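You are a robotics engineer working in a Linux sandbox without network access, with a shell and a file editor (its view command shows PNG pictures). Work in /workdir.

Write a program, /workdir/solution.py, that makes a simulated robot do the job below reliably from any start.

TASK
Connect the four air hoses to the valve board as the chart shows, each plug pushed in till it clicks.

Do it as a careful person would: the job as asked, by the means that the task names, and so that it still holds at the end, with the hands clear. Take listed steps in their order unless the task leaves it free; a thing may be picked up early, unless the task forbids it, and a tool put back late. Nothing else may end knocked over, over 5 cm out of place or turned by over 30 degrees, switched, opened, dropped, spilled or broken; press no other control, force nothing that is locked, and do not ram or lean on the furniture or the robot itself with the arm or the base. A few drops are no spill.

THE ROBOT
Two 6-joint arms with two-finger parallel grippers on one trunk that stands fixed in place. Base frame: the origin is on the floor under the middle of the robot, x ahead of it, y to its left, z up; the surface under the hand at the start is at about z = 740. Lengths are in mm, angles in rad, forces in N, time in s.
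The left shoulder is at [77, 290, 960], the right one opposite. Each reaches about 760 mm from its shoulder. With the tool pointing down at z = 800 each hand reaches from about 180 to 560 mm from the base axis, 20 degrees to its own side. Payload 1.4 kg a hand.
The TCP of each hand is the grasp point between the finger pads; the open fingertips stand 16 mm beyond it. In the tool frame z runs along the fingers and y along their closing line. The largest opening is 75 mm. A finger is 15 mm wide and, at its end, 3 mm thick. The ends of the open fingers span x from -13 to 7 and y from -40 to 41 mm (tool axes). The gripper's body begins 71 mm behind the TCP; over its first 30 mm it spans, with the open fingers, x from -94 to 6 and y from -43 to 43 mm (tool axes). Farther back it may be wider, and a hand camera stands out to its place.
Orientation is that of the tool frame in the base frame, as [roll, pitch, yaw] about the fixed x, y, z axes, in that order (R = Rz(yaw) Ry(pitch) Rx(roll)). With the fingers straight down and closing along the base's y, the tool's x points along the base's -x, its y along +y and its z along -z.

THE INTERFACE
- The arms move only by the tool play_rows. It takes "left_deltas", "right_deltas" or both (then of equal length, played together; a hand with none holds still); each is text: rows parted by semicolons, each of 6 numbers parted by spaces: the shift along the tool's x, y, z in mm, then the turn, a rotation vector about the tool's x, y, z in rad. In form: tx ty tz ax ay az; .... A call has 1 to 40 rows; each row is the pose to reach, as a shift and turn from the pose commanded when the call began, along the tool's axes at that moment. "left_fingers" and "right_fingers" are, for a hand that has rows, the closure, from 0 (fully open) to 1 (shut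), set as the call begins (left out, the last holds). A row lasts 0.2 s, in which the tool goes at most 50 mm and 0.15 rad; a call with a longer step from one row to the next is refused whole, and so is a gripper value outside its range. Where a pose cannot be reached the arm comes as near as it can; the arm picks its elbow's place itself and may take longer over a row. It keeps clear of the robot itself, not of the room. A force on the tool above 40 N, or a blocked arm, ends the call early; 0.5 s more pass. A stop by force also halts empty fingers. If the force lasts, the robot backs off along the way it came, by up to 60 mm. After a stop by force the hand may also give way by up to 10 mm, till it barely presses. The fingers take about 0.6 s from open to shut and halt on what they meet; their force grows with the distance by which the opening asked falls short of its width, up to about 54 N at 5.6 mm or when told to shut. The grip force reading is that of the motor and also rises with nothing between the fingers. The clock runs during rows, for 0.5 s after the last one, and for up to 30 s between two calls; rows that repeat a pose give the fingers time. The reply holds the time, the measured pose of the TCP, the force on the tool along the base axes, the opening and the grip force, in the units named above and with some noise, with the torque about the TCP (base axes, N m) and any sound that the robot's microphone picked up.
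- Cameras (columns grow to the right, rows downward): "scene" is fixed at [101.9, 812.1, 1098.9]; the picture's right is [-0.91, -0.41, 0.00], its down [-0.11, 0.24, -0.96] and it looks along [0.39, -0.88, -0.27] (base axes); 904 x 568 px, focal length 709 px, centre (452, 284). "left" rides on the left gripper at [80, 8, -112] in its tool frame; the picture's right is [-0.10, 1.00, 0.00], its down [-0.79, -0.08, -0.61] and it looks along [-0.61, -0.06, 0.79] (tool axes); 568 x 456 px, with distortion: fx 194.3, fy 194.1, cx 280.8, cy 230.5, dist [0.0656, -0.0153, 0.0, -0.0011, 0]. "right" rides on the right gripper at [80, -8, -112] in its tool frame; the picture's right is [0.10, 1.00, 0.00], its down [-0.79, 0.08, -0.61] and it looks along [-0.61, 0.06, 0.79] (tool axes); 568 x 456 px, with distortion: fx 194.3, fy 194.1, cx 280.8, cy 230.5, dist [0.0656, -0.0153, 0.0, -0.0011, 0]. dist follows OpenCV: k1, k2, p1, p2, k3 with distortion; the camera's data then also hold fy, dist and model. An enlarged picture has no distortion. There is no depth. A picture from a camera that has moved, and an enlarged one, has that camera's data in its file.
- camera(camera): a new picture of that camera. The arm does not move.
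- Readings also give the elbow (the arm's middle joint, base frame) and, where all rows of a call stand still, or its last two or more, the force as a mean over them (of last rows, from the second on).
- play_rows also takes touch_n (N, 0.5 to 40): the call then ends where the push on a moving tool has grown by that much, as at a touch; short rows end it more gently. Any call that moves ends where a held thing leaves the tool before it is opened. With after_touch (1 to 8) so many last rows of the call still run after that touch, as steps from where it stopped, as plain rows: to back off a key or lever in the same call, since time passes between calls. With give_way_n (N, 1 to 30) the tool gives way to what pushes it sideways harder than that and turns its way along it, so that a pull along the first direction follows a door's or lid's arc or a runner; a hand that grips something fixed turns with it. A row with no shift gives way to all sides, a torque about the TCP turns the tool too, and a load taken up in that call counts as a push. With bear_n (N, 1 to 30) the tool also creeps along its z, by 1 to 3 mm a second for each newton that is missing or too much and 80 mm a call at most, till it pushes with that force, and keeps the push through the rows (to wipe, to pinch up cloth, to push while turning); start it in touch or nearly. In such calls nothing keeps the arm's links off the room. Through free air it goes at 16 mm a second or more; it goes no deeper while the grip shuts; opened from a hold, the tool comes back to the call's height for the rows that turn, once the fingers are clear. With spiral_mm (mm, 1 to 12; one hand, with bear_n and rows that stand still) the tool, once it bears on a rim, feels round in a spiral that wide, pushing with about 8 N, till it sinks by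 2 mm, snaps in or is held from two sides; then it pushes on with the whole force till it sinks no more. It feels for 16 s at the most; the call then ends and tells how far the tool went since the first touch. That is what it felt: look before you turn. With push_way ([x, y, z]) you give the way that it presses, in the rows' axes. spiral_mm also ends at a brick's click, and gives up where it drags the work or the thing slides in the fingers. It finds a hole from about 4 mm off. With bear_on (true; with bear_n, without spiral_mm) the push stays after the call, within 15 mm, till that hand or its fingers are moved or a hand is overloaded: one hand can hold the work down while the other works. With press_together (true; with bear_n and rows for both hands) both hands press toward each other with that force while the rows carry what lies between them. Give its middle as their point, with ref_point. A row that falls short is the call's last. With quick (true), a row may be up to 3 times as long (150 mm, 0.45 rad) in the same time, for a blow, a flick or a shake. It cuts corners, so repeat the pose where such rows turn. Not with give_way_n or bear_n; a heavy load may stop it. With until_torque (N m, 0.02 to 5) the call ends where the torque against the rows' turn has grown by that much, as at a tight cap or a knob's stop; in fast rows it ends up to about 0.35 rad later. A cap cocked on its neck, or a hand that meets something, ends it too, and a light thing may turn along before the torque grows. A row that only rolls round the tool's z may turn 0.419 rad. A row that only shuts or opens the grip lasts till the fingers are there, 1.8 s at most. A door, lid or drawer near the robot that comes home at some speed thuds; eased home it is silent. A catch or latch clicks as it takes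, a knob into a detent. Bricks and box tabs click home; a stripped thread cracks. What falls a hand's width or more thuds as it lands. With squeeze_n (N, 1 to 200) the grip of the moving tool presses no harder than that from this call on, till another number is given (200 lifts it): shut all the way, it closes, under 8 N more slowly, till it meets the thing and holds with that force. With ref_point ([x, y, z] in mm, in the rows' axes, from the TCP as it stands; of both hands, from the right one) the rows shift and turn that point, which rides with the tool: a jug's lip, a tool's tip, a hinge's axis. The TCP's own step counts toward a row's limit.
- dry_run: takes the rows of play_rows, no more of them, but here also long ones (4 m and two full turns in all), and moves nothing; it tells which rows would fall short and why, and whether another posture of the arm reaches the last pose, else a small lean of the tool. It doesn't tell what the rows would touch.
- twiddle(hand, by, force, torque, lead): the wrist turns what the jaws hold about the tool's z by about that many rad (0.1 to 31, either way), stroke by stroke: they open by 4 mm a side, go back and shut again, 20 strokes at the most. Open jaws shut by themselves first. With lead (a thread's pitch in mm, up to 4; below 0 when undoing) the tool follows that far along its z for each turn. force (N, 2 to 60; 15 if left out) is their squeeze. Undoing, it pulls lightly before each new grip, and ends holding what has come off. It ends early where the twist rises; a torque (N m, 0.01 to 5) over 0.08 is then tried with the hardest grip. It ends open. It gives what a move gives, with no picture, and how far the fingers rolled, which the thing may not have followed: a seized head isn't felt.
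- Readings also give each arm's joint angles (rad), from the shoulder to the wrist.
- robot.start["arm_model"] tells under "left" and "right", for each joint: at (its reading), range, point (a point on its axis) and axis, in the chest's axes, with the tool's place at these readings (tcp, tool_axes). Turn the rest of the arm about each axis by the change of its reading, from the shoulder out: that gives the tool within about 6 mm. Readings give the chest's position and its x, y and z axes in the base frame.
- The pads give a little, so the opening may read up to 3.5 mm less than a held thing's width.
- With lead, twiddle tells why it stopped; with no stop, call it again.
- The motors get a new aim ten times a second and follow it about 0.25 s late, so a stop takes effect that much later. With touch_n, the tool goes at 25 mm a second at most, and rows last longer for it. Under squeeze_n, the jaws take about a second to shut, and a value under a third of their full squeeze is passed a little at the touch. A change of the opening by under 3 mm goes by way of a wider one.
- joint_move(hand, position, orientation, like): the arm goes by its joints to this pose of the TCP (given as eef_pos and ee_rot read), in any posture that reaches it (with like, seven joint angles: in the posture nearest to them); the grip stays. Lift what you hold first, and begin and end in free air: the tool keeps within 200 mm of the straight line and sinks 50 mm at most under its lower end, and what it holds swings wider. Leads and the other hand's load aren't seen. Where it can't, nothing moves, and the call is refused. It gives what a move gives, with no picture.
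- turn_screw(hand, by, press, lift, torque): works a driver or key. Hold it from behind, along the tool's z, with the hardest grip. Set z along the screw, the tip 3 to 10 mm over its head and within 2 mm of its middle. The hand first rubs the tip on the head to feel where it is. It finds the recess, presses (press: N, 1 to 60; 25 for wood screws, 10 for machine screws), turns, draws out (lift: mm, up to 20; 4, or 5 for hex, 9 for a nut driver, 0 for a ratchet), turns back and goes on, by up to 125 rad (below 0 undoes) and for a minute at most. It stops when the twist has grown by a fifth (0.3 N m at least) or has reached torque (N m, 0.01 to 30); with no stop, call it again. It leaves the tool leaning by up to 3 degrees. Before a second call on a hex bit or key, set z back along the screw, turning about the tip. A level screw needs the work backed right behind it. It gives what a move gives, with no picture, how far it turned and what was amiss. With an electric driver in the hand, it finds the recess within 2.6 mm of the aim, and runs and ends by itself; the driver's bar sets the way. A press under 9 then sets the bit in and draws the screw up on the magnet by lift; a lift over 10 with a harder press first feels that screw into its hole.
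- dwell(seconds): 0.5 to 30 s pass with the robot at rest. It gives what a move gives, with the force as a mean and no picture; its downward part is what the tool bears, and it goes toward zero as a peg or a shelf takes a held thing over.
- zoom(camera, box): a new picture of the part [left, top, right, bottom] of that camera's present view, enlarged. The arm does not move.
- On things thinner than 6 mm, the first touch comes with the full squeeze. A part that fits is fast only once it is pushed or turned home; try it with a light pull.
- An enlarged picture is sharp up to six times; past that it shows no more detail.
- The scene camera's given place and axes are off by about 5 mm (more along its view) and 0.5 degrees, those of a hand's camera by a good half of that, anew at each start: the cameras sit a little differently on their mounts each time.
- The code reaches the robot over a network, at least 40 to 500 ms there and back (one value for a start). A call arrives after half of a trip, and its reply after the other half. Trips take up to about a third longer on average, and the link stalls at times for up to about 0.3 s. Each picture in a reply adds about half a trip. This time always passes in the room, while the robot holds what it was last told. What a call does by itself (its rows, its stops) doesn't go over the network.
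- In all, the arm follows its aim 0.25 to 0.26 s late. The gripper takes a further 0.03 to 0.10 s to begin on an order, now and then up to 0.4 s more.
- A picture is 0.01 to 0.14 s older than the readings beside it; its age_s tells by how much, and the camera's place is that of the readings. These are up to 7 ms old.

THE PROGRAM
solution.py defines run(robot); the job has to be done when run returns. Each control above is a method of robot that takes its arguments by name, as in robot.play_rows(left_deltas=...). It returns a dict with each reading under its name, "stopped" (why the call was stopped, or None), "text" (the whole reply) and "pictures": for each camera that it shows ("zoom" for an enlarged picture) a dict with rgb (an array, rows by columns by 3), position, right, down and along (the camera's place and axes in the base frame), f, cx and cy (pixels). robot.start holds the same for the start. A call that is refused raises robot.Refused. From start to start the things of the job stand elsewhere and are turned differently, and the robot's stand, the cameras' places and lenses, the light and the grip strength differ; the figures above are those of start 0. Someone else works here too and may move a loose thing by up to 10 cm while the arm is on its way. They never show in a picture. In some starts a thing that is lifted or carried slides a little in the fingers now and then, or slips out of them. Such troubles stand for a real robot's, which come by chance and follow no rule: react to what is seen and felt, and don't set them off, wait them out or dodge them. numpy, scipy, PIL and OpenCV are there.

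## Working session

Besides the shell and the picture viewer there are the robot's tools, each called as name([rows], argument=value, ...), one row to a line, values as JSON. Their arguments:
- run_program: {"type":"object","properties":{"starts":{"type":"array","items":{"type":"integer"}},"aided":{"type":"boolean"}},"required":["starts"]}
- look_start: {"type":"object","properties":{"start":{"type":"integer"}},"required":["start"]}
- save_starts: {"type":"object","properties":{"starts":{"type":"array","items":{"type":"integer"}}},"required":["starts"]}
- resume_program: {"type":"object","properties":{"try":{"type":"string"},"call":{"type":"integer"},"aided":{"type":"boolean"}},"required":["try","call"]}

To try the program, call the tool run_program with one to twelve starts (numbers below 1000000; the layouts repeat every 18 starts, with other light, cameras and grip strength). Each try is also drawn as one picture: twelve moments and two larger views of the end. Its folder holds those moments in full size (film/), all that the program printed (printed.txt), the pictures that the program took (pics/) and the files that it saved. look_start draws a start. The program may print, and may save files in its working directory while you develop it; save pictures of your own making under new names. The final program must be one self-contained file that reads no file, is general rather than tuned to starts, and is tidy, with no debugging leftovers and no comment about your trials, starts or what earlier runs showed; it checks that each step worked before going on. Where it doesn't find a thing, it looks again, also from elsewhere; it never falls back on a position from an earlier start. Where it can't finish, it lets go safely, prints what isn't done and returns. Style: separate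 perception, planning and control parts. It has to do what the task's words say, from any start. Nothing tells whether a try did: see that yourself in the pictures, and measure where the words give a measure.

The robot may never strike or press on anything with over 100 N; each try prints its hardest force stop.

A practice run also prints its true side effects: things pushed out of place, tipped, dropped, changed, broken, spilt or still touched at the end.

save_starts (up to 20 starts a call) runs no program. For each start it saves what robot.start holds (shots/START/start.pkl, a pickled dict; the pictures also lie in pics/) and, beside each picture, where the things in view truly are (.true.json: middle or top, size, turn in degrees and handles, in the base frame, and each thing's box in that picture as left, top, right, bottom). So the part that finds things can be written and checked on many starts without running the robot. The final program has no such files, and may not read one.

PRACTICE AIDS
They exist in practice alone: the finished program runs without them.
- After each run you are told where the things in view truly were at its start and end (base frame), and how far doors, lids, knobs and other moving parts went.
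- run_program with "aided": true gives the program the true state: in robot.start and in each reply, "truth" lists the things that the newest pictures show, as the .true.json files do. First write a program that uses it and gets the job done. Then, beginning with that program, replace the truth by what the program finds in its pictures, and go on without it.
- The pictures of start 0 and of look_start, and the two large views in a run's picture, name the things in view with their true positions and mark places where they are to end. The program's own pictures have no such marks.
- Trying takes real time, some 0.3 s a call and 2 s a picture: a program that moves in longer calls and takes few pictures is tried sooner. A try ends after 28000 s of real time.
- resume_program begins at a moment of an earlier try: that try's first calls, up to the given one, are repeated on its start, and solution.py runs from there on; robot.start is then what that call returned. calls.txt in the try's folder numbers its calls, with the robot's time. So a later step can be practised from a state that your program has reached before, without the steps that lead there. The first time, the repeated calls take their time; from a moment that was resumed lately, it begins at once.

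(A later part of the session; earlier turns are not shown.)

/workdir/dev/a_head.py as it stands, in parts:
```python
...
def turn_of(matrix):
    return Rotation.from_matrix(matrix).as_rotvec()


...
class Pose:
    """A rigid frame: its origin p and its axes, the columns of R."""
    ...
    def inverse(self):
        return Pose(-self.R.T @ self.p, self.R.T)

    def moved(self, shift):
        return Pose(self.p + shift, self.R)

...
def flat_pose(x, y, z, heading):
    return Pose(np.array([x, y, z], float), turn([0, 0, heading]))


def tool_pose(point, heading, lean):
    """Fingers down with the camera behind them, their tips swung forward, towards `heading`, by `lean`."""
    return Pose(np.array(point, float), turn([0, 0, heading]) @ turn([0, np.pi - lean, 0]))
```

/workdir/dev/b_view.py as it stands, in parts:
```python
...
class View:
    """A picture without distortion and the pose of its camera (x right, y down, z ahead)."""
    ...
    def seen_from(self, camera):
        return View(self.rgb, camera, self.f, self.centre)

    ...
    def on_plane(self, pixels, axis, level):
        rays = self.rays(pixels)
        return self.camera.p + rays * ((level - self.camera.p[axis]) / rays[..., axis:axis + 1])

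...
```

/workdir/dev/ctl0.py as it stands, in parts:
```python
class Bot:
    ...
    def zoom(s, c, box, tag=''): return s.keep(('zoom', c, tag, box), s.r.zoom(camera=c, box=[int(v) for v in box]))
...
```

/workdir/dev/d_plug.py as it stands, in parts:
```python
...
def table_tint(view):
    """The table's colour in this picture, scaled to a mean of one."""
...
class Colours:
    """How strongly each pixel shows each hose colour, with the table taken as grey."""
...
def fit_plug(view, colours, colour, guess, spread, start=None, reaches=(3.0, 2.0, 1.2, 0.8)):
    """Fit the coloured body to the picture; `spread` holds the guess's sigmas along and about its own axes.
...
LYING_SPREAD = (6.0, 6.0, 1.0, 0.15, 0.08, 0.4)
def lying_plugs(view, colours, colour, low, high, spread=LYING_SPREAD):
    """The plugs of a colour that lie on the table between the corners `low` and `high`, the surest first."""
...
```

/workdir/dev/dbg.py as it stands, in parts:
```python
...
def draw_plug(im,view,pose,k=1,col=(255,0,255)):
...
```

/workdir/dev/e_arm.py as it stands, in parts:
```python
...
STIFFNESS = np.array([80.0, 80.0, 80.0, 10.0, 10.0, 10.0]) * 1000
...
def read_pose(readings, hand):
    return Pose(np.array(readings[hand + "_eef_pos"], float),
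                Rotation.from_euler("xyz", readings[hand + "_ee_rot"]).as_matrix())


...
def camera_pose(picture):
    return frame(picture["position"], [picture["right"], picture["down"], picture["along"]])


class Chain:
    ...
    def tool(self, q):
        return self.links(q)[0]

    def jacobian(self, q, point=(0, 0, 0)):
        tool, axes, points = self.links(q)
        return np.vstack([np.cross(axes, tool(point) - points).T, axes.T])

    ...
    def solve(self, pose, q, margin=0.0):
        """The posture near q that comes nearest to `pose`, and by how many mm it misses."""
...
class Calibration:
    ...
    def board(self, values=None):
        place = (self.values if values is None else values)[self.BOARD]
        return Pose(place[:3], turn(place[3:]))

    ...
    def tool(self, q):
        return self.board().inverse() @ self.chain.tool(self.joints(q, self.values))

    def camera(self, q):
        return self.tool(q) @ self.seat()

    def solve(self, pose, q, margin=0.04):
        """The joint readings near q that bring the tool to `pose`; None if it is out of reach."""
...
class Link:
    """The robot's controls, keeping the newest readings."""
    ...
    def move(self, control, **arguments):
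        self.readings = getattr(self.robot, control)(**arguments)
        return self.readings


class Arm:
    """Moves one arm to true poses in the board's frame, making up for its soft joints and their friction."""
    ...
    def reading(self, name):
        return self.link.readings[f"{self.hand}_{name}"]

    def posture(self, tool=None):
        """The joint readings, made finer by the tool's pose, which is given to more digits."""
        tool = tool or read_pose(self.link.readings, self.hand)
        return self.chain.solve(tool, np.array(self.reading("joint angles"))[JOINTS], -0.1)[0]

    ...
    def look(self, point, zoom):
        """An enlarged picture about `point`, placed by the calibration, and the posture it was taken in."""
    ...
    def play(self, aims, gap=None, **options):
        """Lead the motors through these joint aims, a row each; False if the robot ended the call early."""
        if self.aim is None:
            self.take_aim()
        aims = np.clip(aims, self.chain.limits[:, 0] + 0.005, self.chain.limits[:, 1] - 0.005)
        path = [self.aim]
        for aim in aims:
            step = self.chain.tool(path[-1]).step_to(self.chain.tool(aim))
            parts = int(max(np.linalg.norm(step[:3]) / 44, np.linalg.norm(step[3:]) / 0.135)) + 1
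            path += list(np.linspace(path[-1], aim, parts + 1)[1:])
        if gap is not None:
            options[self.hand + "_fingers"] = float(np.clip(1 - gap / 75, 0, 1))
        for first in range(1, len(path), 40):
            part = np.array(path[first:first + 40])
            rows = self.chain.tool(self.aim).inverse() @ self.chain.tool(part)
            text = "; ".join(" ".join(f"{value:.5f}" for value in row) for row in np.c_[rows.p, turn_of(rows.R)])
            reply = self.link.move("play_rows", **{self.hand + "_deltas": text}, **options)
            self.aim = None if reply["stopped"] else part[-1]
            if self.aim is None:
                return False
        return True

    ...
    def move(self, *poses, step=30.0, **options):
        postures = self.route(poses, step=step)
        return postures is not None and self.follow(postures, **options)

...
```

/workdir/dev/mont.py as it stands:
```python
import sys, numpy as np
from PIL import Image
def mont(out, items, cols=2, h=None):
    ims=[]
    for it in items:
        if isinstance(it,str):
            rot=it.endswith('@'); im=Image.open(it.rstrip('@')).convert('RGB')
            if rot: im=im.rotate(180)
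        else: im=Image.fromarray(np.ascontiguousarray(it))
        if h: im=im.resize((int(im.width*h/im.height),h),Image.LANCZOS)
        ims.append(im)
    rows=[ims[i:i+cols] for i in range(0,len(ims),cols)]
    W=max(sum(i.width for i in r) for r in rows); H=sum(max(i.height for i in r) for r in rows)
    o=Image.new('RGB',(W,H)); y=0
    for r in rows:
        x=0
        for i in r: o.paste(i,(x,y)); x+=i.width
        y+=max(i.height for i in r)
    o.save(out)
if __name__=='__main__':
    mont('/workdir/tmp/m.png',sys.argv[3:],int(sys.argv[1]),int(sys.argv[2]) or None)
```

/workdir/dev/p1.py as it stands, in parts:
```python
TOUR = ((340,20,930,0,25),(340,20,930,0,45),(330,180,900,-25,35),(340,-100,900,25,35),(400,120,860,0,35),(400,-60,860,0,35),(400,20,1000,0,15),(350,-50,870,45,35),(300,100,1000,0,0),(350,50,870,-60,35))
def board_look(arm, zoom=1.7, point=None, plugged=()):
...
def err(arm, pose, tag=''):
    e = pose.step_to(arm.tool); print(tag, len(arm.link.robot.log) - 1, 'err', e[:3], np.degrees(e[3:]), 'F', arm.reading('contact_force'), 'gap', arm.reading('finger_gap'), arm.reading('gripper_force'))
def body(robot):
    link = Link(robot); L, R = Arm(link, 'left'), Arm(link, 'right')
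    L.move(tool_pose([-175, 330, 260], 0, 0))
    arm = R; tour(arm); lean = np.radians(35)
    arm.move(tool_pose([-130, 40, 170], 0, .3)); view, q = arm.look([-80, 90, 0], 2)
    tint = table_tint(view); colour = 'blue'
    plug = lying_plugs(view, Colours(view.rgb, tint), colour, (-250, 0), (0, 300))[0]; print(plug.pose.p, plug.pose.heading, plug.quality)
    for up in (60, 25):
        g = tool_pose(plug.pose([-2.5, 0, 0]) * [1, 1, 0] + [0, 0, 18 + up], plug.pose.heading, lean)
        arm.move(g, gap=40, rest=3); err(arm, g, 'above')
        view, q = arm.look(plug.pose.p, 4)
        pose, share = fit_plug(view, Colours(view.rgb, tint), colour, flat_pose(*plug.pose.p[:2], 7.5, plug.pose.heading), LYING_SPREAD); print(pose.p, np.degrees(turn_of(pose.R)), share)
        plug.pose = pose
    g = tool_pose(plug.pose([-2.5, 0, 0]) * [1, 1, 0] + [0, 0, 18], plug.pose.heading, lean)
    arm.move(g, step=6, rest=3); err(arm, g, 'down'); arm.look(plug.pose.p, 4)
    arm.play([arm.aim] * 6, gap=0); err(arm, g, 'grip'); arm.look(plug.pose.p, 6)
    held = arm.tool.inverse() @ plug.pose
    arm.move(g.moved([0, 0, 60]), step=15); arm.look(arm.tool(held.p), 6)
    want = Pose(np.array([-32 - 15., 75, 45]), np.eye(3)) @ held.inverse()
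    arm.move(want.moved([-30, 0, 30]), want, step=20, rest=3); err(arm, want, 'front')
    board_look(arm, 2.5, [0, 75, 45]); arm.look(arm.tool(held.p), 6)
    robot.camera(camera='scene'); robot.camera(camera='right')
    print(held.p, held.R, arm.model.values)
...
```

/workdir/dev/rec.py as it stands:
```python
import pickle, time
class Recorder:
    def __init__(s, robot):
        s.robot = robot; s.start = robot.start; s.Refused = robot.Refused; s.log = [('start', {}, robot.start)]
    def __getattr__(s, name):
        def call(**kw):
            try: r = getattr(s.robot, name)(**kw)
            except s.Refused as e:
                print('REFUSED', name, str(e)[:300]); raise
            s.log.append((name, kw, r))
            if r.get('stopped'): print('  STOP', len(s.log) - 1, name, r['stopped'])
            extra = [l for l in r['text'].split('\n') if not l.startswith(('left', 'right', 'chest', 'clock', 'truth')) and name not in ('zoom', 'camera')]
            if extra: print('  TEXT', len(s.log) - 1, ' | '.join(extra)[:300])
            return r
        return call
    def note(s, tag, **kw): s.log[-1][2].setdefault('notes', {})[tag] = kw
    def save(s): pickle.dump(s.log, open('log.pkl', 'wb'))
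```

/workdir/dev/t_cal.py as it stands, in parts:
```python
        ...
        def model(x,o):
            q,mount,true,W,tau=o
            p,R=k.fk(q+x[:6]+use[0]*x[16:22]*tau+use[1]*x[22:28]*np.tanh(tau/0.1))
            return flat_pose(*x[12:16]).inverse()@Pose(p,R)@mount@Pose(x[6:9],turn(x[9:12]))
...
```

run_program(starts=[0], aided=true)

```text
start 0: the program ran to its end; ended at 62 s after 40 calls; force stops 0; side effects: none; picture: runs/006_start0/film.png
truly, at the start (base frame, mm): blue air hose middle [399.0, -84.0, 743.0]; blue hose plug middle [392.0, 97.0, 747.0], turned 84.0 degrees; blue hose plug middle [406.0, -264.0, 747.0], turned 81.0 degrees; red air hose middle [318.0, -56.0, 743.0]; red hose plug middle [302.0, 124.0, 747.0], turned 97.0 degrees; red hose plug middle [335.0, -235.0, 747.0], turned 78.0 degrees; yellow air hose middle [353.0, 144.0, 743.0]; yellow hose plug middle [356.0, 325.0, 747.0], turned 79.0 degrees; yellow hose plug middle [350.0, -36.0, 747.0], turned 78.0 degrees; green air hose middle [425.0, 19.0, 743.0]; green hose plug middle [439.0, 199.0, 747.0], turned 71.0 degrees; green hose plug middle [410.0, -161.0, 747.0], turned 83.0 degrees; blue handle middle [311.0, -345.0, 757.0], turned 84.0 degrees; yellow handle middle [347.0, -345.0, 757.0], turned 84.0 degrees; black handle middle [383.0, -345.0, 757.0], turned 84.0 degrees; handle board middle [383.0, -345.0, 745.0], turned -90.0 degrees
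truly, at the end (base frame, mm): blue air hose middle [399.0, -81.0, 743.0]; blue hose plug middle [397.0, 100.0, 747.0], turned 82.0 degrees; blue hose plug middle [406.0, -261.0, 747.0], turned 83.0 degrees; red air hose middle [318.0, -56.0, 743.0]; red hose plug middle [302.0, 124.0, 747.0], turned 97.0 degrees; red hose plug middle [335.0, -235.0, 747.0], turned 78.0 degrees; yellow air hose middle [353.0, 144.0, 743.0]; yellow hose plug middle [356.0, 325.0, 747.0], turned 79.0 degrees; yellow hose plug middle [350.0, -36.0, 747.0], turned 78.0 degrees; green air hose middle [425.0, 19.0, 743.0]; green hose plug middle [439.0, 199.0, 747.0], turned 71.0 degrees; green hose plug middle [410.0, -161.0, 747.0], turned 83.0 degrees; hose chart middle [776.0, 27.0, 873.0], turned -105.0 degrees; black handle middle [383.0, -345.0, 757.0], turned 84.0 degrees; red handle middle [419.0, -345.0, 757.0], turned 84.0 degrees; yellow handle middle [347.0, -345.0, 757.0], turned 84.0 degrees
truly, parts that move: air supply valve turns from 0 (shut) to 90 (open) degrees: 90 at the start, 90 to 90 on the way, 90 at the end
fix 16 [-4.49  4.74 -2.32] [ 1.42  0.01 -1.39] after [-0.01 -0.   -0.01] [ 0. -0.  0.]
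fix 16 [ 0.44 -0.71 -1.54] [0.11 0.01 0.26] after [-0.04 -0.05 -0.16] [-0.01 -0.02  0.05]
fix 16 [-0.69 -0.89  3.08] [ 0.18 -0.4   0.15] after [-0.09  0.19  0.55] [-0.03  0.04  0.02]
fix 16 [ 0.6   0.34 -1.44] [ 0.15 -0.3  -0.06] after [ 0.04  0.07 -0.44] [ 0.03 -0.13 -0.05]
fix 10 [-0.2   0.56  0.47] [0.1  0.03 0.08] after [-0.13  0.36  0.21] [0.04 0.02 0.05]
fix 11 [ 0.14 -0.51  0.1 ] [ 0.06 -0.07 -0.  ] after [-0.01 -0.37  0.01] [ 0.04 -0.05  0.  ]
fix 16 [-1.78  1.88  0.42] [-0.14 -0.17  0.03] after [-0.8   1.13 -0.  ] [-0.08 -0.12  0.06]
fix 12 [ 0.11 -0.19 -0.48] [ 0.32 -0.24  0.01] after [-0.35 -0.32 -0.41] [ 0.09 -0.11  0.02]
fix 14 [-0.46  1.23 -1.45] [-0.29 -0.31  0.14] after [-0.86  1.06 -0.69] [-0.16 -0.15  0.1 ]
fix 8 [ 0.48 -0.26  0.74] [-0.16 -0.09  0.1 ] after [ 0.24 -0.14  0.48] [-0.04 -0.01  0.11]
[-83.51  88.19   6.54] 1.6711296687159036 0.6521739130434782
above 26 err [-0.83 -2.14 -0.58] [-0.35  0.14 -0.04] F [-5.6, -3.8, 0.5] gap 40.0 0.0
[-83.5   89.87   3.6 ] [ 0.93 -0.45 91.69] 0.9130434782608695
above 28 err [-2.92 -0.17 -4.18] [-0.32  0.44  0.19] F [-0.4, -0.9, 1.9] gap 40.0 0.0
[-85.44  91.82   4.42] [ 1.31  0.18 92.22] 0.9130434782608695
down 30 err [-1.04  1.64  0.88] [ 0.05 -0.19  0.19] F [1.7, 0.3, 1.8] gap 40.0 0.1
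grip 32 err [-1.05  1.72  0.18] [ 0.12 -0.37  0.23] F [0.6, 0.7, 4.4] gap 15.7 53.7
  STOP 36 play_rows stopped in row 1 (right hand): the held thing left the tool; the commanded pose is now the measured one
  TEXT 36 stopped in row 1 (right hand): the held thing left the tool; the commanded pose is now the measured one
front 36 err [-38.88  10.88  12.3 ] [ 1.45  1.44 91.98] F [0.7, 0.3, -0.1] gap 0.0 41.6
fix 5 [0.25 0.01 0.13] [-0.18 -0.04  0.12] after [ 0.08 -0.02  0.  ] [-0.08 -0.03  0.11]
[ 7.32 -0.89 11.69] [[-0.83 -0.02 -0.56]
 [-0.    1.   -0.02]
 [ 0.56 -0.02 -0.83]] [ -0.    -0.01   0.01  -0.02  -0.02   0.03   0.     0.     0.     0.01  -0.     0.     0.    -0.     0.     0.     0.     0.     2.68  -1.56  -0.08   0.     0.     0.   474.66   5.43 737.36   0.01
   0.01   0.  ]
```

```bash
cd /workdir/dev; cat > show.py <<'E'
import sys,pickle,numpy as np
from mont import mont
L=pickle.load(open(f'/workdir/runs/{sys.argv[1]}/log.pkl','rb'))
cols=int(sys.argv[2]); H=int(sys.argv[3]) or None
ids=[int(a) for a in sys.argv[4:]]
if not ids: print([(i,l[1].get('camera')) for i,l in enumerate(L) if l[0] in('zoom','camera')])
ims=[]
for i in ids:
    n,kw,r=L[i]; p=list(r['pictures'].values())[0]['rgb']
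    ims.append(p if kw.get('camera')=='scene' else p[::-1,::-1])
if ims: mont('/workdir/tmp/m.png',ims,cols,H)
E
python3 show.py 006_start0 3 0; python3 show.py 006_start0 3 0 27 29 31 33 35 38
```

```text
[(5, 'right'), (7, 'right'), (9, 'right'), (11, 'right'), (13, 'right'), (15, 'right'), (17, 'right'), (19, 'right'), (21, 'right'), (23, 'right'), (25, 'right'), (27, 'right'), (29, 'right'), (31, 'right'), (33, 'right'), (35, 'right'), (37, 'right'), (38, 'right'), (39, 'scene'), (40, 'right')]
```

View /workdir/tmp/m.png

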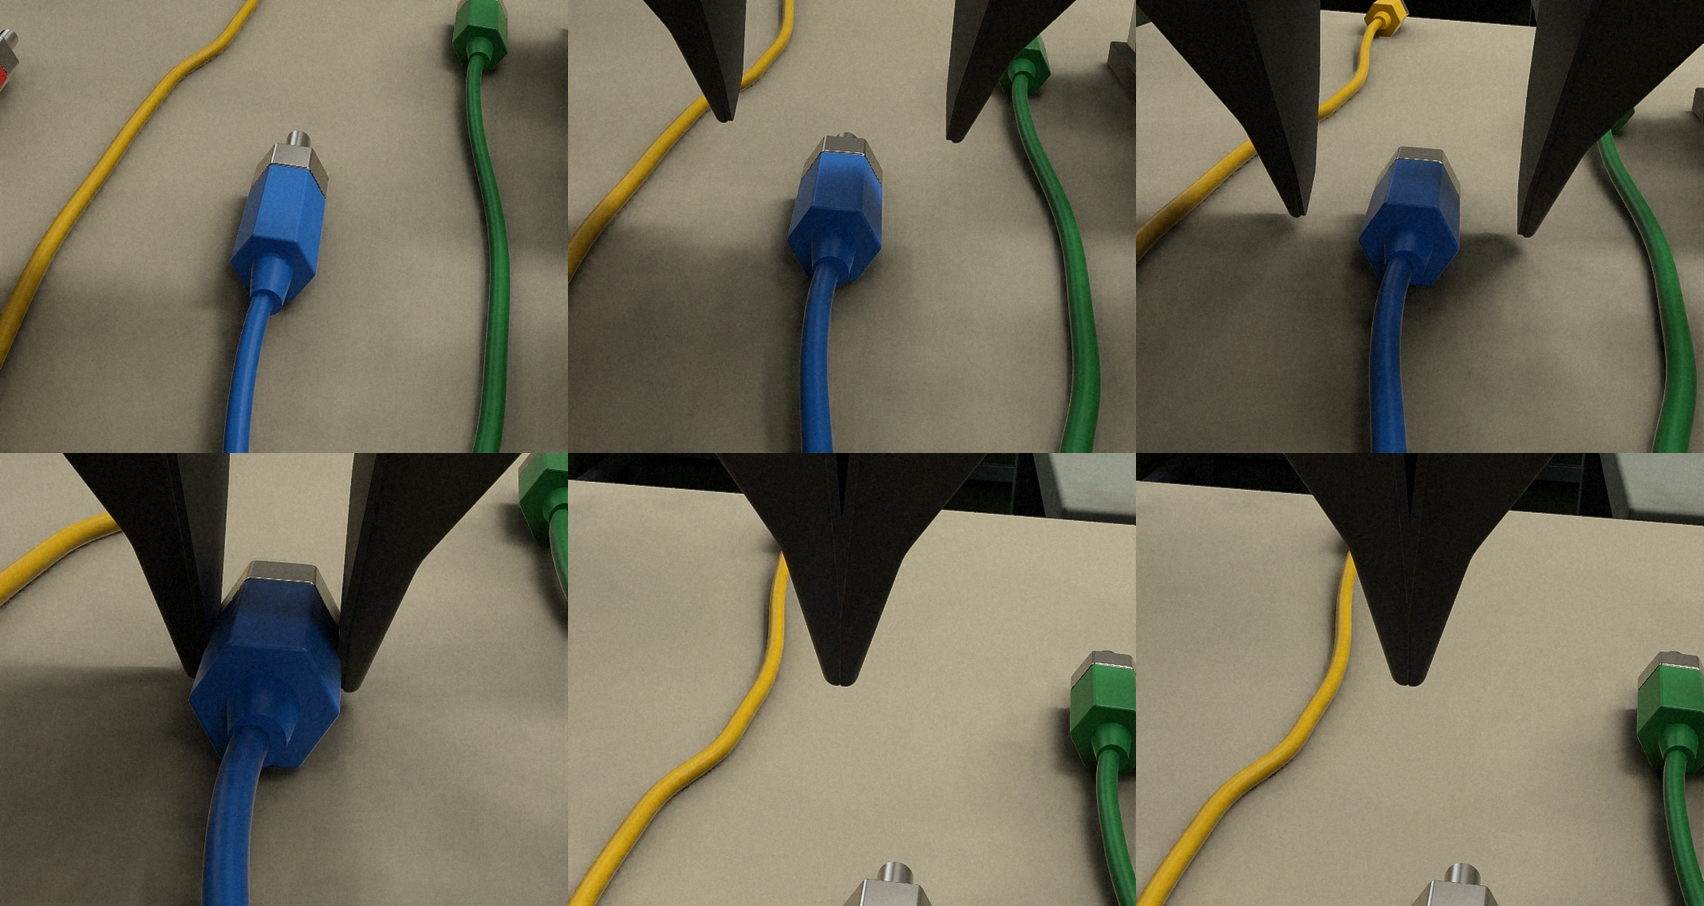

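```bash
cd /workdir/dev; cat > ld.py <<'E'
import pickle,sys,time,os
for f in ('a_head','b_view','c_board','d_plug','e_arm','dbg'): exec(open('/workdir/dev/'+f+'.py').read())
from mont import mont
np.set_printoptions(precision=2,suppress=True,linewidth=200)
def load(run): return pickle.load(open(f'/workdir/runs/{run}/log.pkl','rb'))
def toolview(L,i):
    """view with the camera in the nominal tool frame"""
    h=L[i][1]['camera']; st=L[0][2]; p=L[i][2]['pictures']['zoom']
    return View(p['rgb'],read_pose(st,h).inverse()@camera_pose(st['pictures'][h]),p['f'],np.array([p['cx'],p['cy']]))
E
python3 - <<'E'
exec(open('ld.py').read())
L=load('006_start0')
for i in (30,32,34,36): r=L[i][2]; print(i,r['clock'],r['right_eef_pos'],r['right_finger_gap'],r['right_gripper_force'],r['right_contact_force'],r['stopped'])
v=toolview(L,35); H,W=v.rgb.shape[:2]; print(v.camera.p)
for seat in (np.zeros(3),np.array([2.68,-1.56,-0.08])):
    vv=v.seen_from(v.camera@Pose(seat,np.eye(3)))
    print('apex',vv.on_plane(np.array([W-1-273.,H-1-232.5]),2,16.), vv.on_plane(np.array([W-1-273.,H-1-232.5]),0,7.))
v=toolview(L,33); C=Colours(v.rgb,np.array([1.08,1.03,.88]))
g=Pose(np.array([7.32,-0.89,11.69]),np.array([[-0.83,-0.02,-0.56],[0,1,-0.02],[0.56,-0.02,-0.83]])); g.R=Rotation.from_matrix(g.R).as_matrix()
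v=v.seen_from(v.camera@Pose(np.array([2.68,-1.56,-0.08]),np.eye(3)))
p,s=fit_plug(v,C,'blue',g,(5,5,5,.2,.1,.1)); print(p.p,np.degrees(turn_of(g.R.T@p.R)),s, 'tip in plug frame',p.inverse()([7,0,16]))
im=cv2.resize(v.rgb,None,fx=2,fy=2); im=np.clip((im/255.)**.6*255,0,255).astype(np.uint8); draw_plug(im,v,p,2); mont('../tmp/m.png',[im[::-1,::-1]],1)
E
ls ../runs/006_start0/film
```

```text
30 53.1 [392.3, 94.9, 760.0] 40.0 0.1 [1.7, 0.3, 1.8] None
32 55.9 [392.3, 95.0, 759.3] 15.7 53.7 [0.6, 0.7, 4.4] None
34 58.6 [393.1, 89.9, 812.8] 0.0 41.4 [-0.2, -0.5, -2.0] None
36 60.0 [392.4, 90.2, 812.2] 0.0 41.6 [0.7, 0.3, -0.1] stopped in row 1 (right hand): the held thing left the tool; the commanded pose is now the measured one
[  79.4    -7.76 -110.64]
apex [ 2.95 -2.16 16.  ] [ 7.   -2.46  9.29]
apex [ 5.02  0.35 16.  ] [ 7.    0.2  12.72]
[ 4.74  0.76 12.56] [-1.96 -0.32 -0.25] 0.717391304347826 tip in plug frame [ 0.03 -0.72 -4.12]
00_0s.png
01_7s.png
02_13s.png
03_21s.png
04_27s.png
05_35s.png
06_43s.png
07_48s.png
08_53s.png
09_59s.png
10_61s.png
11_62s.png
```

View /workdir/tmp/m.png

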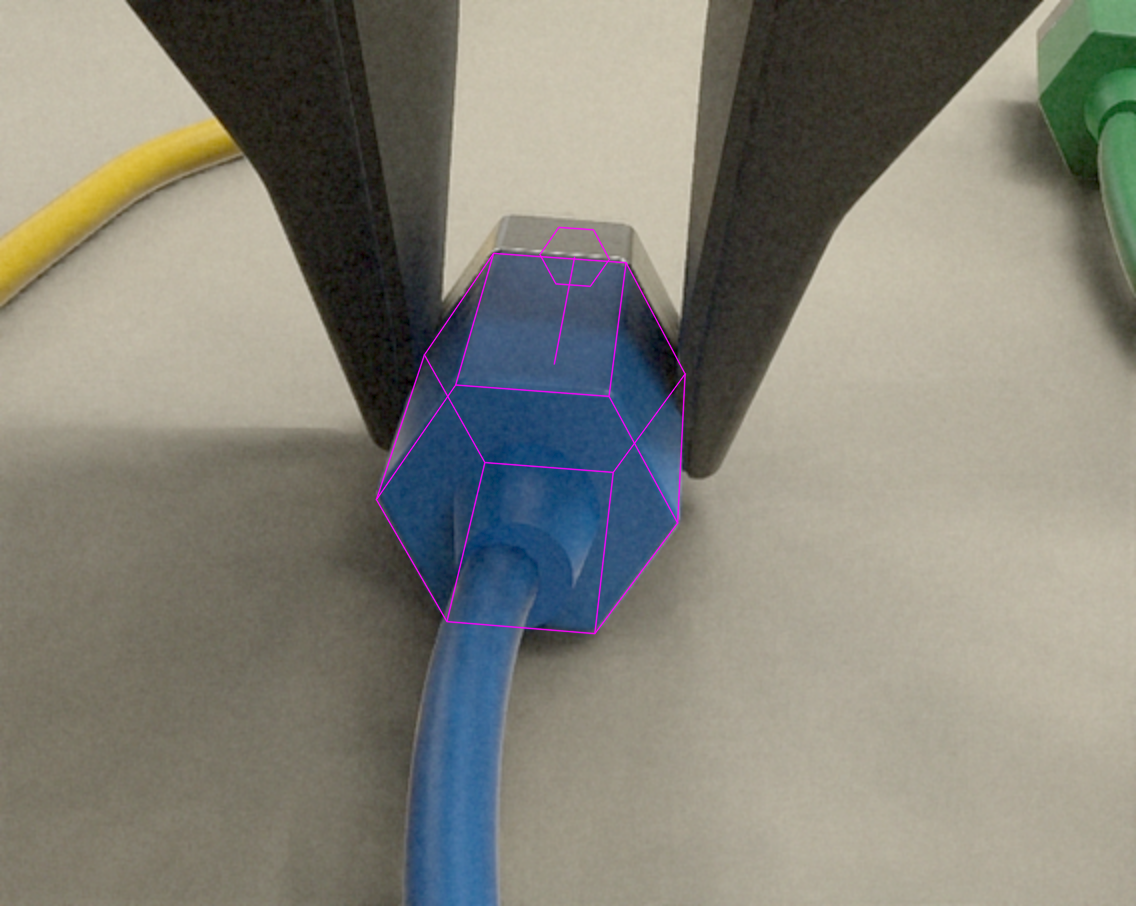

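```bash
cd /workdir/dev; cat ../runs/006_start0/calls.txt | cut -c1-110 | sed -n 28,36p; cat > p2.py <<'E'
def run(robot):
    np.set_printoptions(precision=2, suppress=True, linewidth=200)
    robot = Recorder(robot)
    box = [178, 88, 273, 164]
    import pickle
    box = pickle.load(open('/workdir/runs/006_start0/log.pkl', 'rb'))[33][1]['box']
    for i in range(14):
        r = robot.play_rows(right_deltas='-2.87 0 -4.1 0 0 0')
        print(r['clock'], r['right_eef_pos'], r['right_finger_gap'], r['right_gripper_force'], r['right_contact_force'])
        if i % 2: robot.zoom(camera='right', box=box)
    robot.save()
E
cat a_head.py rec.py p2.py > ../solution.py
```

```text
28 50.5 s play_rows
29 50.7 s zoom
30 53.1 s play_rows
31 53.4 s zoom
32 55.9 s play_rows
33 56.2 s zoom
34 58.6 s play_rows
35 58.9 s zoom
36 60.0 s play_rows
```

resume_program(try="006_start0", call=32)

```text
start 0: the program ran to its end; ended at 73 s after 21 calls; force stops 0; side effects: ah blue hose a is still touched; picture: runs/007_start0/film.png
truly, at the start (base frame, mm): blue air hose middle [399.0, -84.0, 743.0]; blue hose plug middle [392.0, 97.0, 747.0], turned 84.0 degrees; blue hose plug middle [406.0, -264.0, 747.0], turned 81.0 degrees; red air hose middle [318.0, -56.0, 743.0]; red hose plug middle [302.0, 124.0, 747.0], turned 97.0 degrees; red hose plug middle [335.0, -235.0, 747.0], turned 78.0 degrees; yellow air hose middle [353.0, 144.0, 743.0]; yellow hose plug middle [356.0, 325.0, 747.0], turned 79.0 degrees; yellow hose plug middle [350.0, -36.0, 747.0], turned 78.0 degrees; green air hose middle [425.0, 19.0, 743.0]; green hose plug middle [439.0, 199.0, 747.0], turned 71.0 degrees; green hose plug middle [410.0, -161.0, 747.0], turned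 83.0 degrees; blue handle middle [311.0, -345.0, 757.0], turned 84.0 degrees; yellow handle middle [347.0, -345.0, 757.0], turned 84.0 degrees; black handle middle [383.0, -345.0, 757.0], turned 84.0 degrees; handle board middle [383.0, -345.0, 745.0], turned -90.0 degrees
truly, at the end (base frame, mm): blue air hose middle [390.0, -92.0, 753.0]; blue hose plug middle [377.0, 86.0, 778.0], turned 127.0 degrees; blue hose plug middle [406.0, -271.0, 747.0], turned 92.0 degrees; red air hose middle [318.0, -56.0, 743.0]; red hose plug middle [302.0, 124.0, 747.0], turned 97.0 degrees; red hose plug middle [335.0, -235.0, 747.0], turned 78.0 degrees; yellow air hose middle [353.0, 144.0, 743.0]; yellow hose plug middle [356.0, 325.0, 747.0], turned 79.0 degrees; yellow hose plug middle [350.0, -36.0, 747.0], turned 78.0 degrees; green air hose middle [425.0, 19.0, 743.0]; green hose plug middle [439.0, 199.0, 747.0], turned 71.0 degrees; green hose plug middle [410.0, -161.0, 747.0], turned 83.0 degrees; hose chart middle [776.0, 27.0, 873.0], turned -105.0 degrees; black handle middle [383.0, -345.0, 757.0], turned 84.0 degrees; yellow handle middle [347.0, -345.0, 757.0], turned 84.0 degrees; red handle middle [419.0, -345.0, 757.0], turned 84.0 degrees
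truly, parts that move: air supply valve turns from 0 (shut) to 90 (open) degrees: 90 at the start, 90 to 90 on the way, 90 at the end
57.0 [392.6, 95.0, 759.6] 15.7 54.2 [1.6, 0.1, 2.9]
58.0 [392.6, 95.0, 759.9] 15.7 54.1 [2.7, 0.4, 1.9]
59.4 [392.5, 95.1, 759.9] 15.7 53.9 [2.5, 1.6, 1.1]
60.4 [392.4, 95.1, 760.1] 15.7 54.2 [2.9, 2.5, -1.4]
61.8 [390.8, 93.4, 760.5] 15.7 54.2 [2.6, 2.6, -1.9]
62.8 [387.4, 90.1, 761.0] 15.7 53.8 [2.3, 2.7, -3.1]
64.2 [384.6, 87.2, 761.9] 15.7 53.7 [1.5, 1.9, -2.3]
65.1 [382.9, 85.6, 765.6] 15.7 54.5 [1.4, 0.6, -1.6]
66.5 [381.7, 84.5, 769.4] 15.7 53.7 [0.5, -0.2, -1.9]
67.5 [381.0, 83.8, 774.2] 15.7 54.0 [-0.1, 0.4, -2.0]
68.9 [379.8, 83.4, 777.8] 16.5 0.8 [-0.5, -0.8, -3.2]
69.9 [380.1, 83.7, 782.1] 15.7 53.9 [-0.3, -0.6, -3.1]
71.3 [380.4, 84.1, 786.7] 15.7 54.6 [-0.2, -1.2, -2.1]
72.3 [380.0, 83.8, 791.4] 15.7 54.2 [0.4, 0.0, -2.9]
```

```bash
cd /workdir/dev; python3 show.py 007_start0 3 0; python3 show.py 007_start0 3 380 3 9 12 15 18 21
```

```text
[(3, 'right'), (6, 'right'), (9, 'right'), (12, 'right'), (15, 'right'), (18, 'right'), (21, 'right')]
```

View /workdir/tmp/m.png

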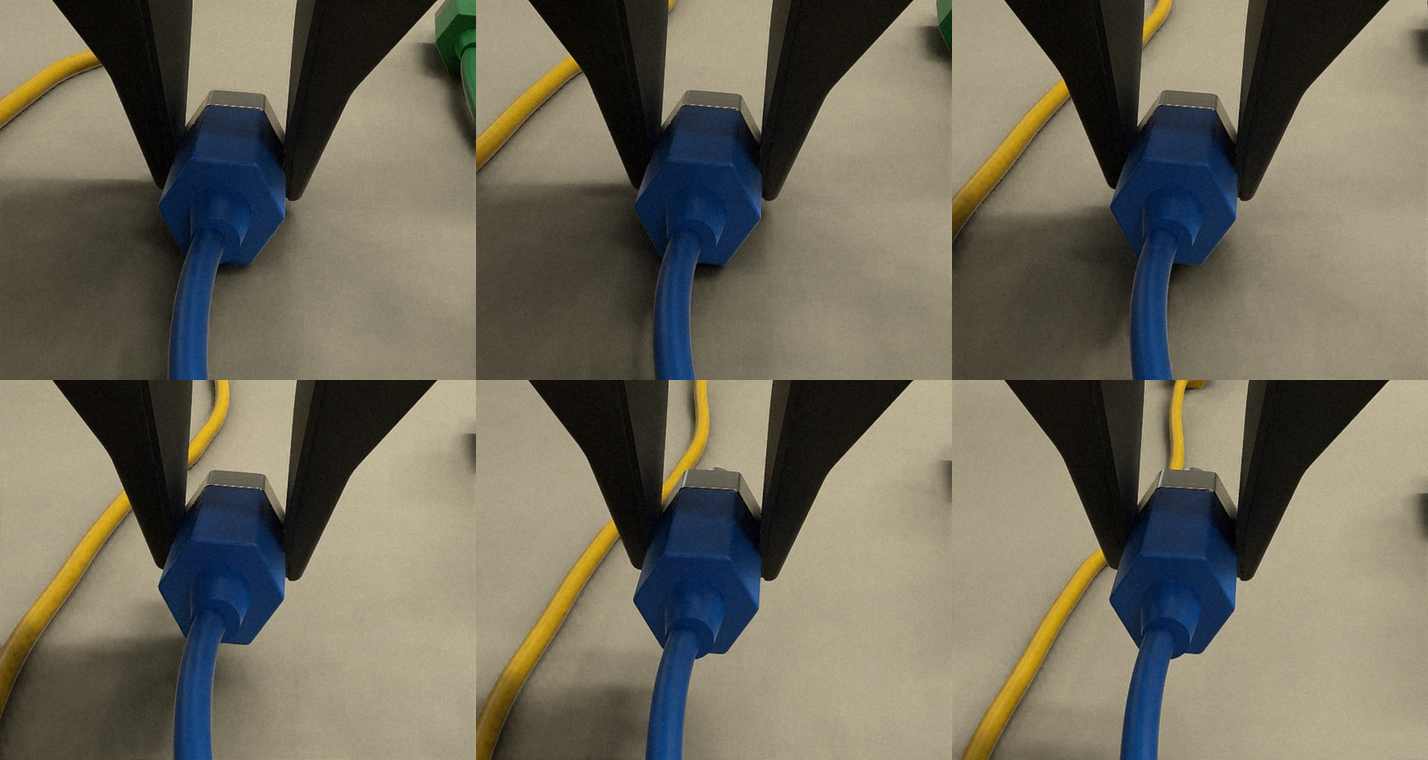

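```bash
cd /workdir/dev; python3 - <<'E'
s=open('p1.py').read()
i=s.index('def body')
open('pc.py','w').write(s[:i]+'''def run(robot):
    np.set_printoptions(precision=2, suppress=True, linewidth=200)
    robot = Recorder(robot)
    try: body(robot)
    finally: robot.save()
''')
s=open('e_arm.py').read()
s=s.replace('''            self.aim = None if reply["stopped"] else part[-1]
            if self.aim is None:
                return False
''','''            self.aim = part[-1]
            if reply["stopped"]:
                self.aim = self.posture() if "now the measured one" in reply["stopped"] else None
                return False
''')
open('e_arm.py','w').write(s)
E
cat > p3.py <<'E'
def pick(arm, colour, plug, tint):
    lean = np.radians(35)
    for up in (60, 25):
        g = tool_pose(plug.pose([-2.5, 0, 0]) * [1, 1, 0] + [0, 0, 18 + up], plug.pose.heading, lean)
        arm.move(g, gap=40, rest=3); err(arm, g, 'above')
        view, q = arm.look(plug.pose.p, 4)
        pose, share = fit_plug(view, Colours(view.rgb, tint), colour, flat_pose(*plug.pose.p[:2], 7.5, plug.pose.heading), LYING_SPREAD); print(pose.p, np.degrees(turn_of(pose.R)), share)
        plug.pose = pose
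    g = tool_pose(plug.pose([-4.5, 0, 0]) * [1, 1, 0] + [0, 0, 13], plug.pose.heading, lean)
    arm.move(g, step=6, rest=3); err(arm, g, 'down'); arm.look(plug.pose.p, 4)
    arm.play([arm.aim] * 6, gap=0); err(arm, g, 'grip')
    held = arm.tool.inverse() @ plug.pose
    arm.move(g.moved([0, 0, 60]), step=15)
    return held
def inhand(arm, colour, held, tint):
    view, q = arm.look(arm.tool(held.p), 6); view = view.seen_from(arm.model.seat())
    pose, share = fit_plug(view, Colours(view.rgb, tint), colour, held, (5, 3, 5, .2, .2, .1))
    print('held', pose.p, np.degrees(turn_of(held.R.T @ pose.R)), share)
    return pose
def body(robot):
    link = Link(robot); L, R = Arm(link, 'left'), Arm(link, 'right')
    L.move(tool_pose([-175, 330, 260], 0, 0))
    arm = R
    for x, y, z, h, l in TOUR:
        arm.move(tool_pose([x - 475, y * arm.side, z - 740], np.radians(h) * arm.side, np.radians(l)), gap=0, rest=3)
        board_look(arm); arm.look([-83, 88, 7], 6); arm.look([-65, -150, 7], 6)
    arm.move(tool_pose([-130, 40, 170], 0, .3)); view, q = arm.look([-80, 90, 0], 2)
    tint = table_tint(view); colour = 'blue'
    plug = lying_plugs(view, Colours(view.rgb, tint), colour, (-250, 0), (0, 300))[0]
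    for z in (120, 70):
        arm.move(tool_pose([-60, 90, z], 0, .1), gap=75, rest=3); arm.look(plug.pose([8, 0, 0]), 5)
    arm.move(tool_pose([-83, 60, 120], 1.5, .5))
    held = pick(arm, colour, plug, tint)
    held = inhand(arm, colour, held, tint)
    port = np.array([0, 75, 45.])
    want = Pose(port - [32 + 12, 0, 0], np.eye(3)) @ held.inverse()
    arm.move(want.moved([-30, 0, 30]), want, step=20, rest=3); err(arm, want, 'front')
    board_look(arm, 2.5, port); held = inhand(arm, colour, held, tint)
    print('gap', arm.reading('finger_gap'))
    pickle.dump((arm.model.values, arm.model.mount.p, arm.model.mount.R, held.p, held.R, arm.aim, tint), open('state.pkl', 'wb'))
    for i in range(3):
        want = Pose(port - [32 + 8, 0, 0], np.eye(3)) @ held.inverse()
        arm.move(want, rest=4); print('tip', (arm.tool @ held)([32, 0, 0]) - port)
    board_look(arm, 2.5, port); arm.look(port, 6); robot.camera(camera='scene')
    for x in range(-4, 14, 4):
        want = Pose(port + [x - 32, 0, 0], np.eye(3)) @ held.inverse()
        arm.move(want, step=2, rest=2); print(len(robot.log) - 1, x, 'tip', (arm.tool @ held)([32, 0, 0]) - port, arm.reading('contact_force'))
    arm.look(port, 6)
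    q = arm.model.solve(want, arm.posture())
    for F in list(range(2, 32, 3)) + [20, 10, 0]:
        J = arm.chain.jacobian(arm.posture(), held([32, 0, 0]))
        ok = arm.play([q + J[:3].T @ (arm.model.board().R @ [F, 0, 0]) / STIFFNESS] * 3)
        print(len(robot.log) - 1, 'F', F, 'tip', (arm.tool @ held)([32, 0, 0]) - port, np.degrees(turn_of((arm.tool @ held).R)), arm.reading('contact_force'))
        if not ok: break
    arm.look(port, 6); board_look(arm, 2.5, port)
    arm.play([arm.aim] * 5, gap=30)
    arm.move(arm.tool.moved([-20, 0, 50]), step=10); board_look(arm, 2.5, port); arm.look(port, 6); robot.camera(camera='scene')
E
cat a_head.py b_view.py c_board.py d_plug.py e_arm.py rec.py pc.py p3.py > ../solution.py
```

```text
(no output)
```

run_program(starts=[18], aided=true)

```text
start 18: the program ran to its end; ended at 113 s after 84 calls; force stops 0; side effects: none; picture: runs/008_start18/film.png
truly, at the start (base frame, mm): blue air hose middle [399.0, -84.0, 743.0]; blue hose plug middle [392.0, 97.0, 747.0], turned 84.0 degrees; blue hose plug middle [406.0, -264.0, 747.0], turned 81.0 degrees; red air hose middle [318.0, -56.0, 743.0]; red hose plug middle [302.0, 124.0, 747.0], turned 97.0 degrees; red hose plug middle [335.0, -235.0, 747.0], turned 78.0 degrees; yellow air hose middle [353.0, 144.0, 743.0]; yellow hose plug middle [356.0, 325.0, 747.0], turned 79.0 degrees; yellow hose plug middle [350.0, -36.0, 747.0], turned 78.0 degrees; green air hose middle [425.0, 19.0, 743.0]; green hose plug middle [439.0, 199.0, 747.0], turned 71.0 degrees; green hose plug middle [410.0, -161.0, 747.0], turned 83.0 degrees; blue handle middle [311.0, -345.0, 757.0], turned 84.0 degrees; yellow handle middle [347.0, -345.0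, 757.0], turned 84.0 degrees; black handle middle [383.0, -345.0, 757.0], turned 84.0 degrees; handle board middle [383.0, -345.0, 745.0], turned -90.0 degrees
truly, at the end (base frame, mm): blue air hose middle [368.0, -39.0, 761.0]; blue hose plug middle [461.0, 75.0, 786.0], turned -179.0 degrees; blue hose plug middle [387.0, -207.0, 747.0], turned -170.0 degrees; red air hose middle [318.0, -56.0, 743.0]; red hose plug middle [302.0, 124.0, 747.0], turned 97.0 degrees; red hose plug middle [335.0, -235.0, 747.0], turned 78.0 degrees; yellow air hose middle [353.0, 144.0, 743.0]; yellow hose plug middle [356.0, 325.0, 747.0], turned 79.0 degrees; yellow hose plug middle [350.0, -36.0, 747.0], turned 161.0 degrees; green air hose middle [425.0, 19.0, 743.0]; green hose plug middle [439.0, 199.0, 747.0], turned 71.0 degrees; green hose plug middle [410.0, -161.0, 747.0], turned 83.0 degrees; hose chart middle [776.0, 27.0, 873.0], turned -105.0 degrees; red handle middle [419.0, -345.0, 757.0], turned 84.0 degrees; green handle middle [455.0, -345.0, 757.0], turned 84.0 degrees; black handle middle [383.0, -345.0, 757.0], turned 84.0 degrees
truly, parts that move: air supply valve turns from 0 (shut) to 90 (open) degrees: 90 at the start, 90 to 90 on the way, 90 at the end
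er [0.05 0.43 0.62] [-0.02  0.05  0.03]
fix 16 [-0.19 -1.06 -1.33] [ 0.23 -0.3  -0.08] after [-0.2  -0.16 -0.49] [ 0.06 -0.14 -0.05]
fix 10 [-1.29  0.44  0.76] [0.11 0.05 0.18] after [-0.44  0.54  0.3 ] [0.03 0.05 0.13]
fix 11 [-0.03 -0.78 -0.05] [ 0.05 -0.16 -0.04] after [-0.15 -0.56 -0.11] [ 0.03 -0.11 -0.02]
fix 16 [-1.46  2.18 -0.16] [-0.12 -0.28  0.05] after [-0.81  1.24 -0.2 ] [-0.06 -0.18  0.06]
fix 12 [ 0.04 -0.06 -0.48] [ 0.35 -0.29 -0.02] after [-0.4 -0.3 -0.4] [ 0.09 -0.13 -0.  ]
fix 13 [ 0.48  1.06 -0.67] [-0.24 -0.22  0.15] after [-0.18  0.87 -0.14] [-0.13 -0.08  0.11]
fix 9 [0.51 0.41 0.84] [-0.22 -0.12  0.01] after [0.07 0.15 0.52] [-0.07 -0.03  0.04]
above 49 err [-2.56 -1.48 -4.43] [-0.79  0.23  0.16] F [0.4, 0.3, 1.5] gap 40.0 0.1
[-86.34  92.25   3.76] [ 1.12 -0.67 92.  ] 0.9130434782608695
above 51 err [-3.79  0.57 -2.22] [-0.23  0.27 -0.06] F [0.2, -0.3, 2.3] gap 40.0 0.1
[-85.84  91.46   4.41] [ 1.4   0.22 92.02] 0.8913043478260869
down 53 err [-0.39 -0.67  4.43] [ 0.11  0.38 -0.13] F [-0.7, -0.8, 4.8] gap 39.8 0.0
grip 55 err [0.89 0.48 4.25] [0.7  0.18 0.06] F [0.7, 0.3, 5.5] gap 15.8 54.2
held [ 1.9  0.7 13.8] [-0.61 -0.89  0.1 ] 0.7391304347826086
front 58 err [ 0.67 -1.78 -1.31] [-0.23  0.67 -0.12] F [-5.4, -5.9, 0.3] gap 15.8 54.3
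no fix
held [ 2.9   0.5  12.27] [-0.15  1.07  0.1 ] 0.7391304347826086
gap 15.8
tip [-9.58  3.43  1.27]
tip [-6.42 -0.03  0.5 ]
tip [-10.58   0.32  -1.81]
no fix
67 -4 tip [-4.16 -3.31 -0.41] [-4.8, -6.2, 0.6]
68 0 tip [ 1.63 -0.91  0.62] [-3.7, -5.0, 0.3]
69 4 tip [ 3.62 -2.62 -0.98] [-4.6, -3.9, 0.1]
70 8 tip [ 7.1  -2.5  -0.81] [-5.8, -5.7, 0.0]
71 12 tip [ 8.62 -1.11 -1.18] [-3.4, -2.9, 0.7]
73 F 2 tip [ 9.47 -1.09 -0.39] [-0.35  0.53  0.17] [-1.1, -0.5, 0.5]
74 F 5 tip [10.9  -1.75 -0.16] [-0.24  0.36  0.07] [-4.6, -1.1, -1.9]
75 F 8 tip [12.96 -2.12  0.4 ] [-0.05  0.14 -0.26] [-5.0, 1.9, -3.0]
76 F 11 tip [17.05 -2.77  0.54] [ 0.38 -0.31 -0.58] [-6.9, 1.2, -2.3]
  STOP 77 play_rows stopped in row 3 (right hand): the arm was blocked; the commanded pose is now the measured one
  TEXT 77 stops so far: 1 | stopped in row 3 (right hand): the arm was blocked; the commanded pose is now the measured one
77 F 14 tip [14.9  -1.19 -0.38] [ 0.42 -0.13 -0.15] [0.2, -0.3, -0.4]
fix 4 [-2.12  0.35 -0.44] [ 0.05 -0.07  0.2 ] after [-1.67  0.04 -0.27] [ 0.05 -0.08  0.19]
  TEXT 80 stops so far: 1
  TEXT 81 stops so far: 1
fix 5 [ 0.23 -0.86 -1.12] [-0.11  0.04 -0.12] after [ 0.14 -0.66 -0.92] [-0.08  0.02 -0.11]
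```

```bash
cd /workdir/dev; python3 show.py 008_start18 3 0; python3 show.py 008_start18 3 420 59 64 65 72 78 82 83 84 47
```

```text
[(5, 'right'), (6, 'right'), (7, 'right'), (9, 'right'), (10, 'right'), (11, 'right'), (13, 'right'), (14, 'right'), (15, 'right'), (17, 'right'), (18, 'right'), (19, 'right'), (21, 'right'), (22, 'right'), (23, 'right'), (25, 'right'), (26, 'right'), (27, 'right'), (29, 'right'), (30, 'right'), (31, 'right'), (33, 'right'), (34, 'right'), (35, 'right'), (37, 'right'), (38, 'right'), (39, 'right'), (41, 'right'), (42, 'right'), (43, 'right'), (45, 'right'), (46, 'right'), (47, 'right'), (50, 'right'), (52, 'right'), (54, 'right'), (57, 'right'), (59, 'right'), (60, 'right'), (64, 'right'), (65, 'right'), (66, 'scene'), (72, 'right'), (78, 'right'), (79, 'right'), (82, 'right'), (83, 'right'), (84, 'scene')]
```

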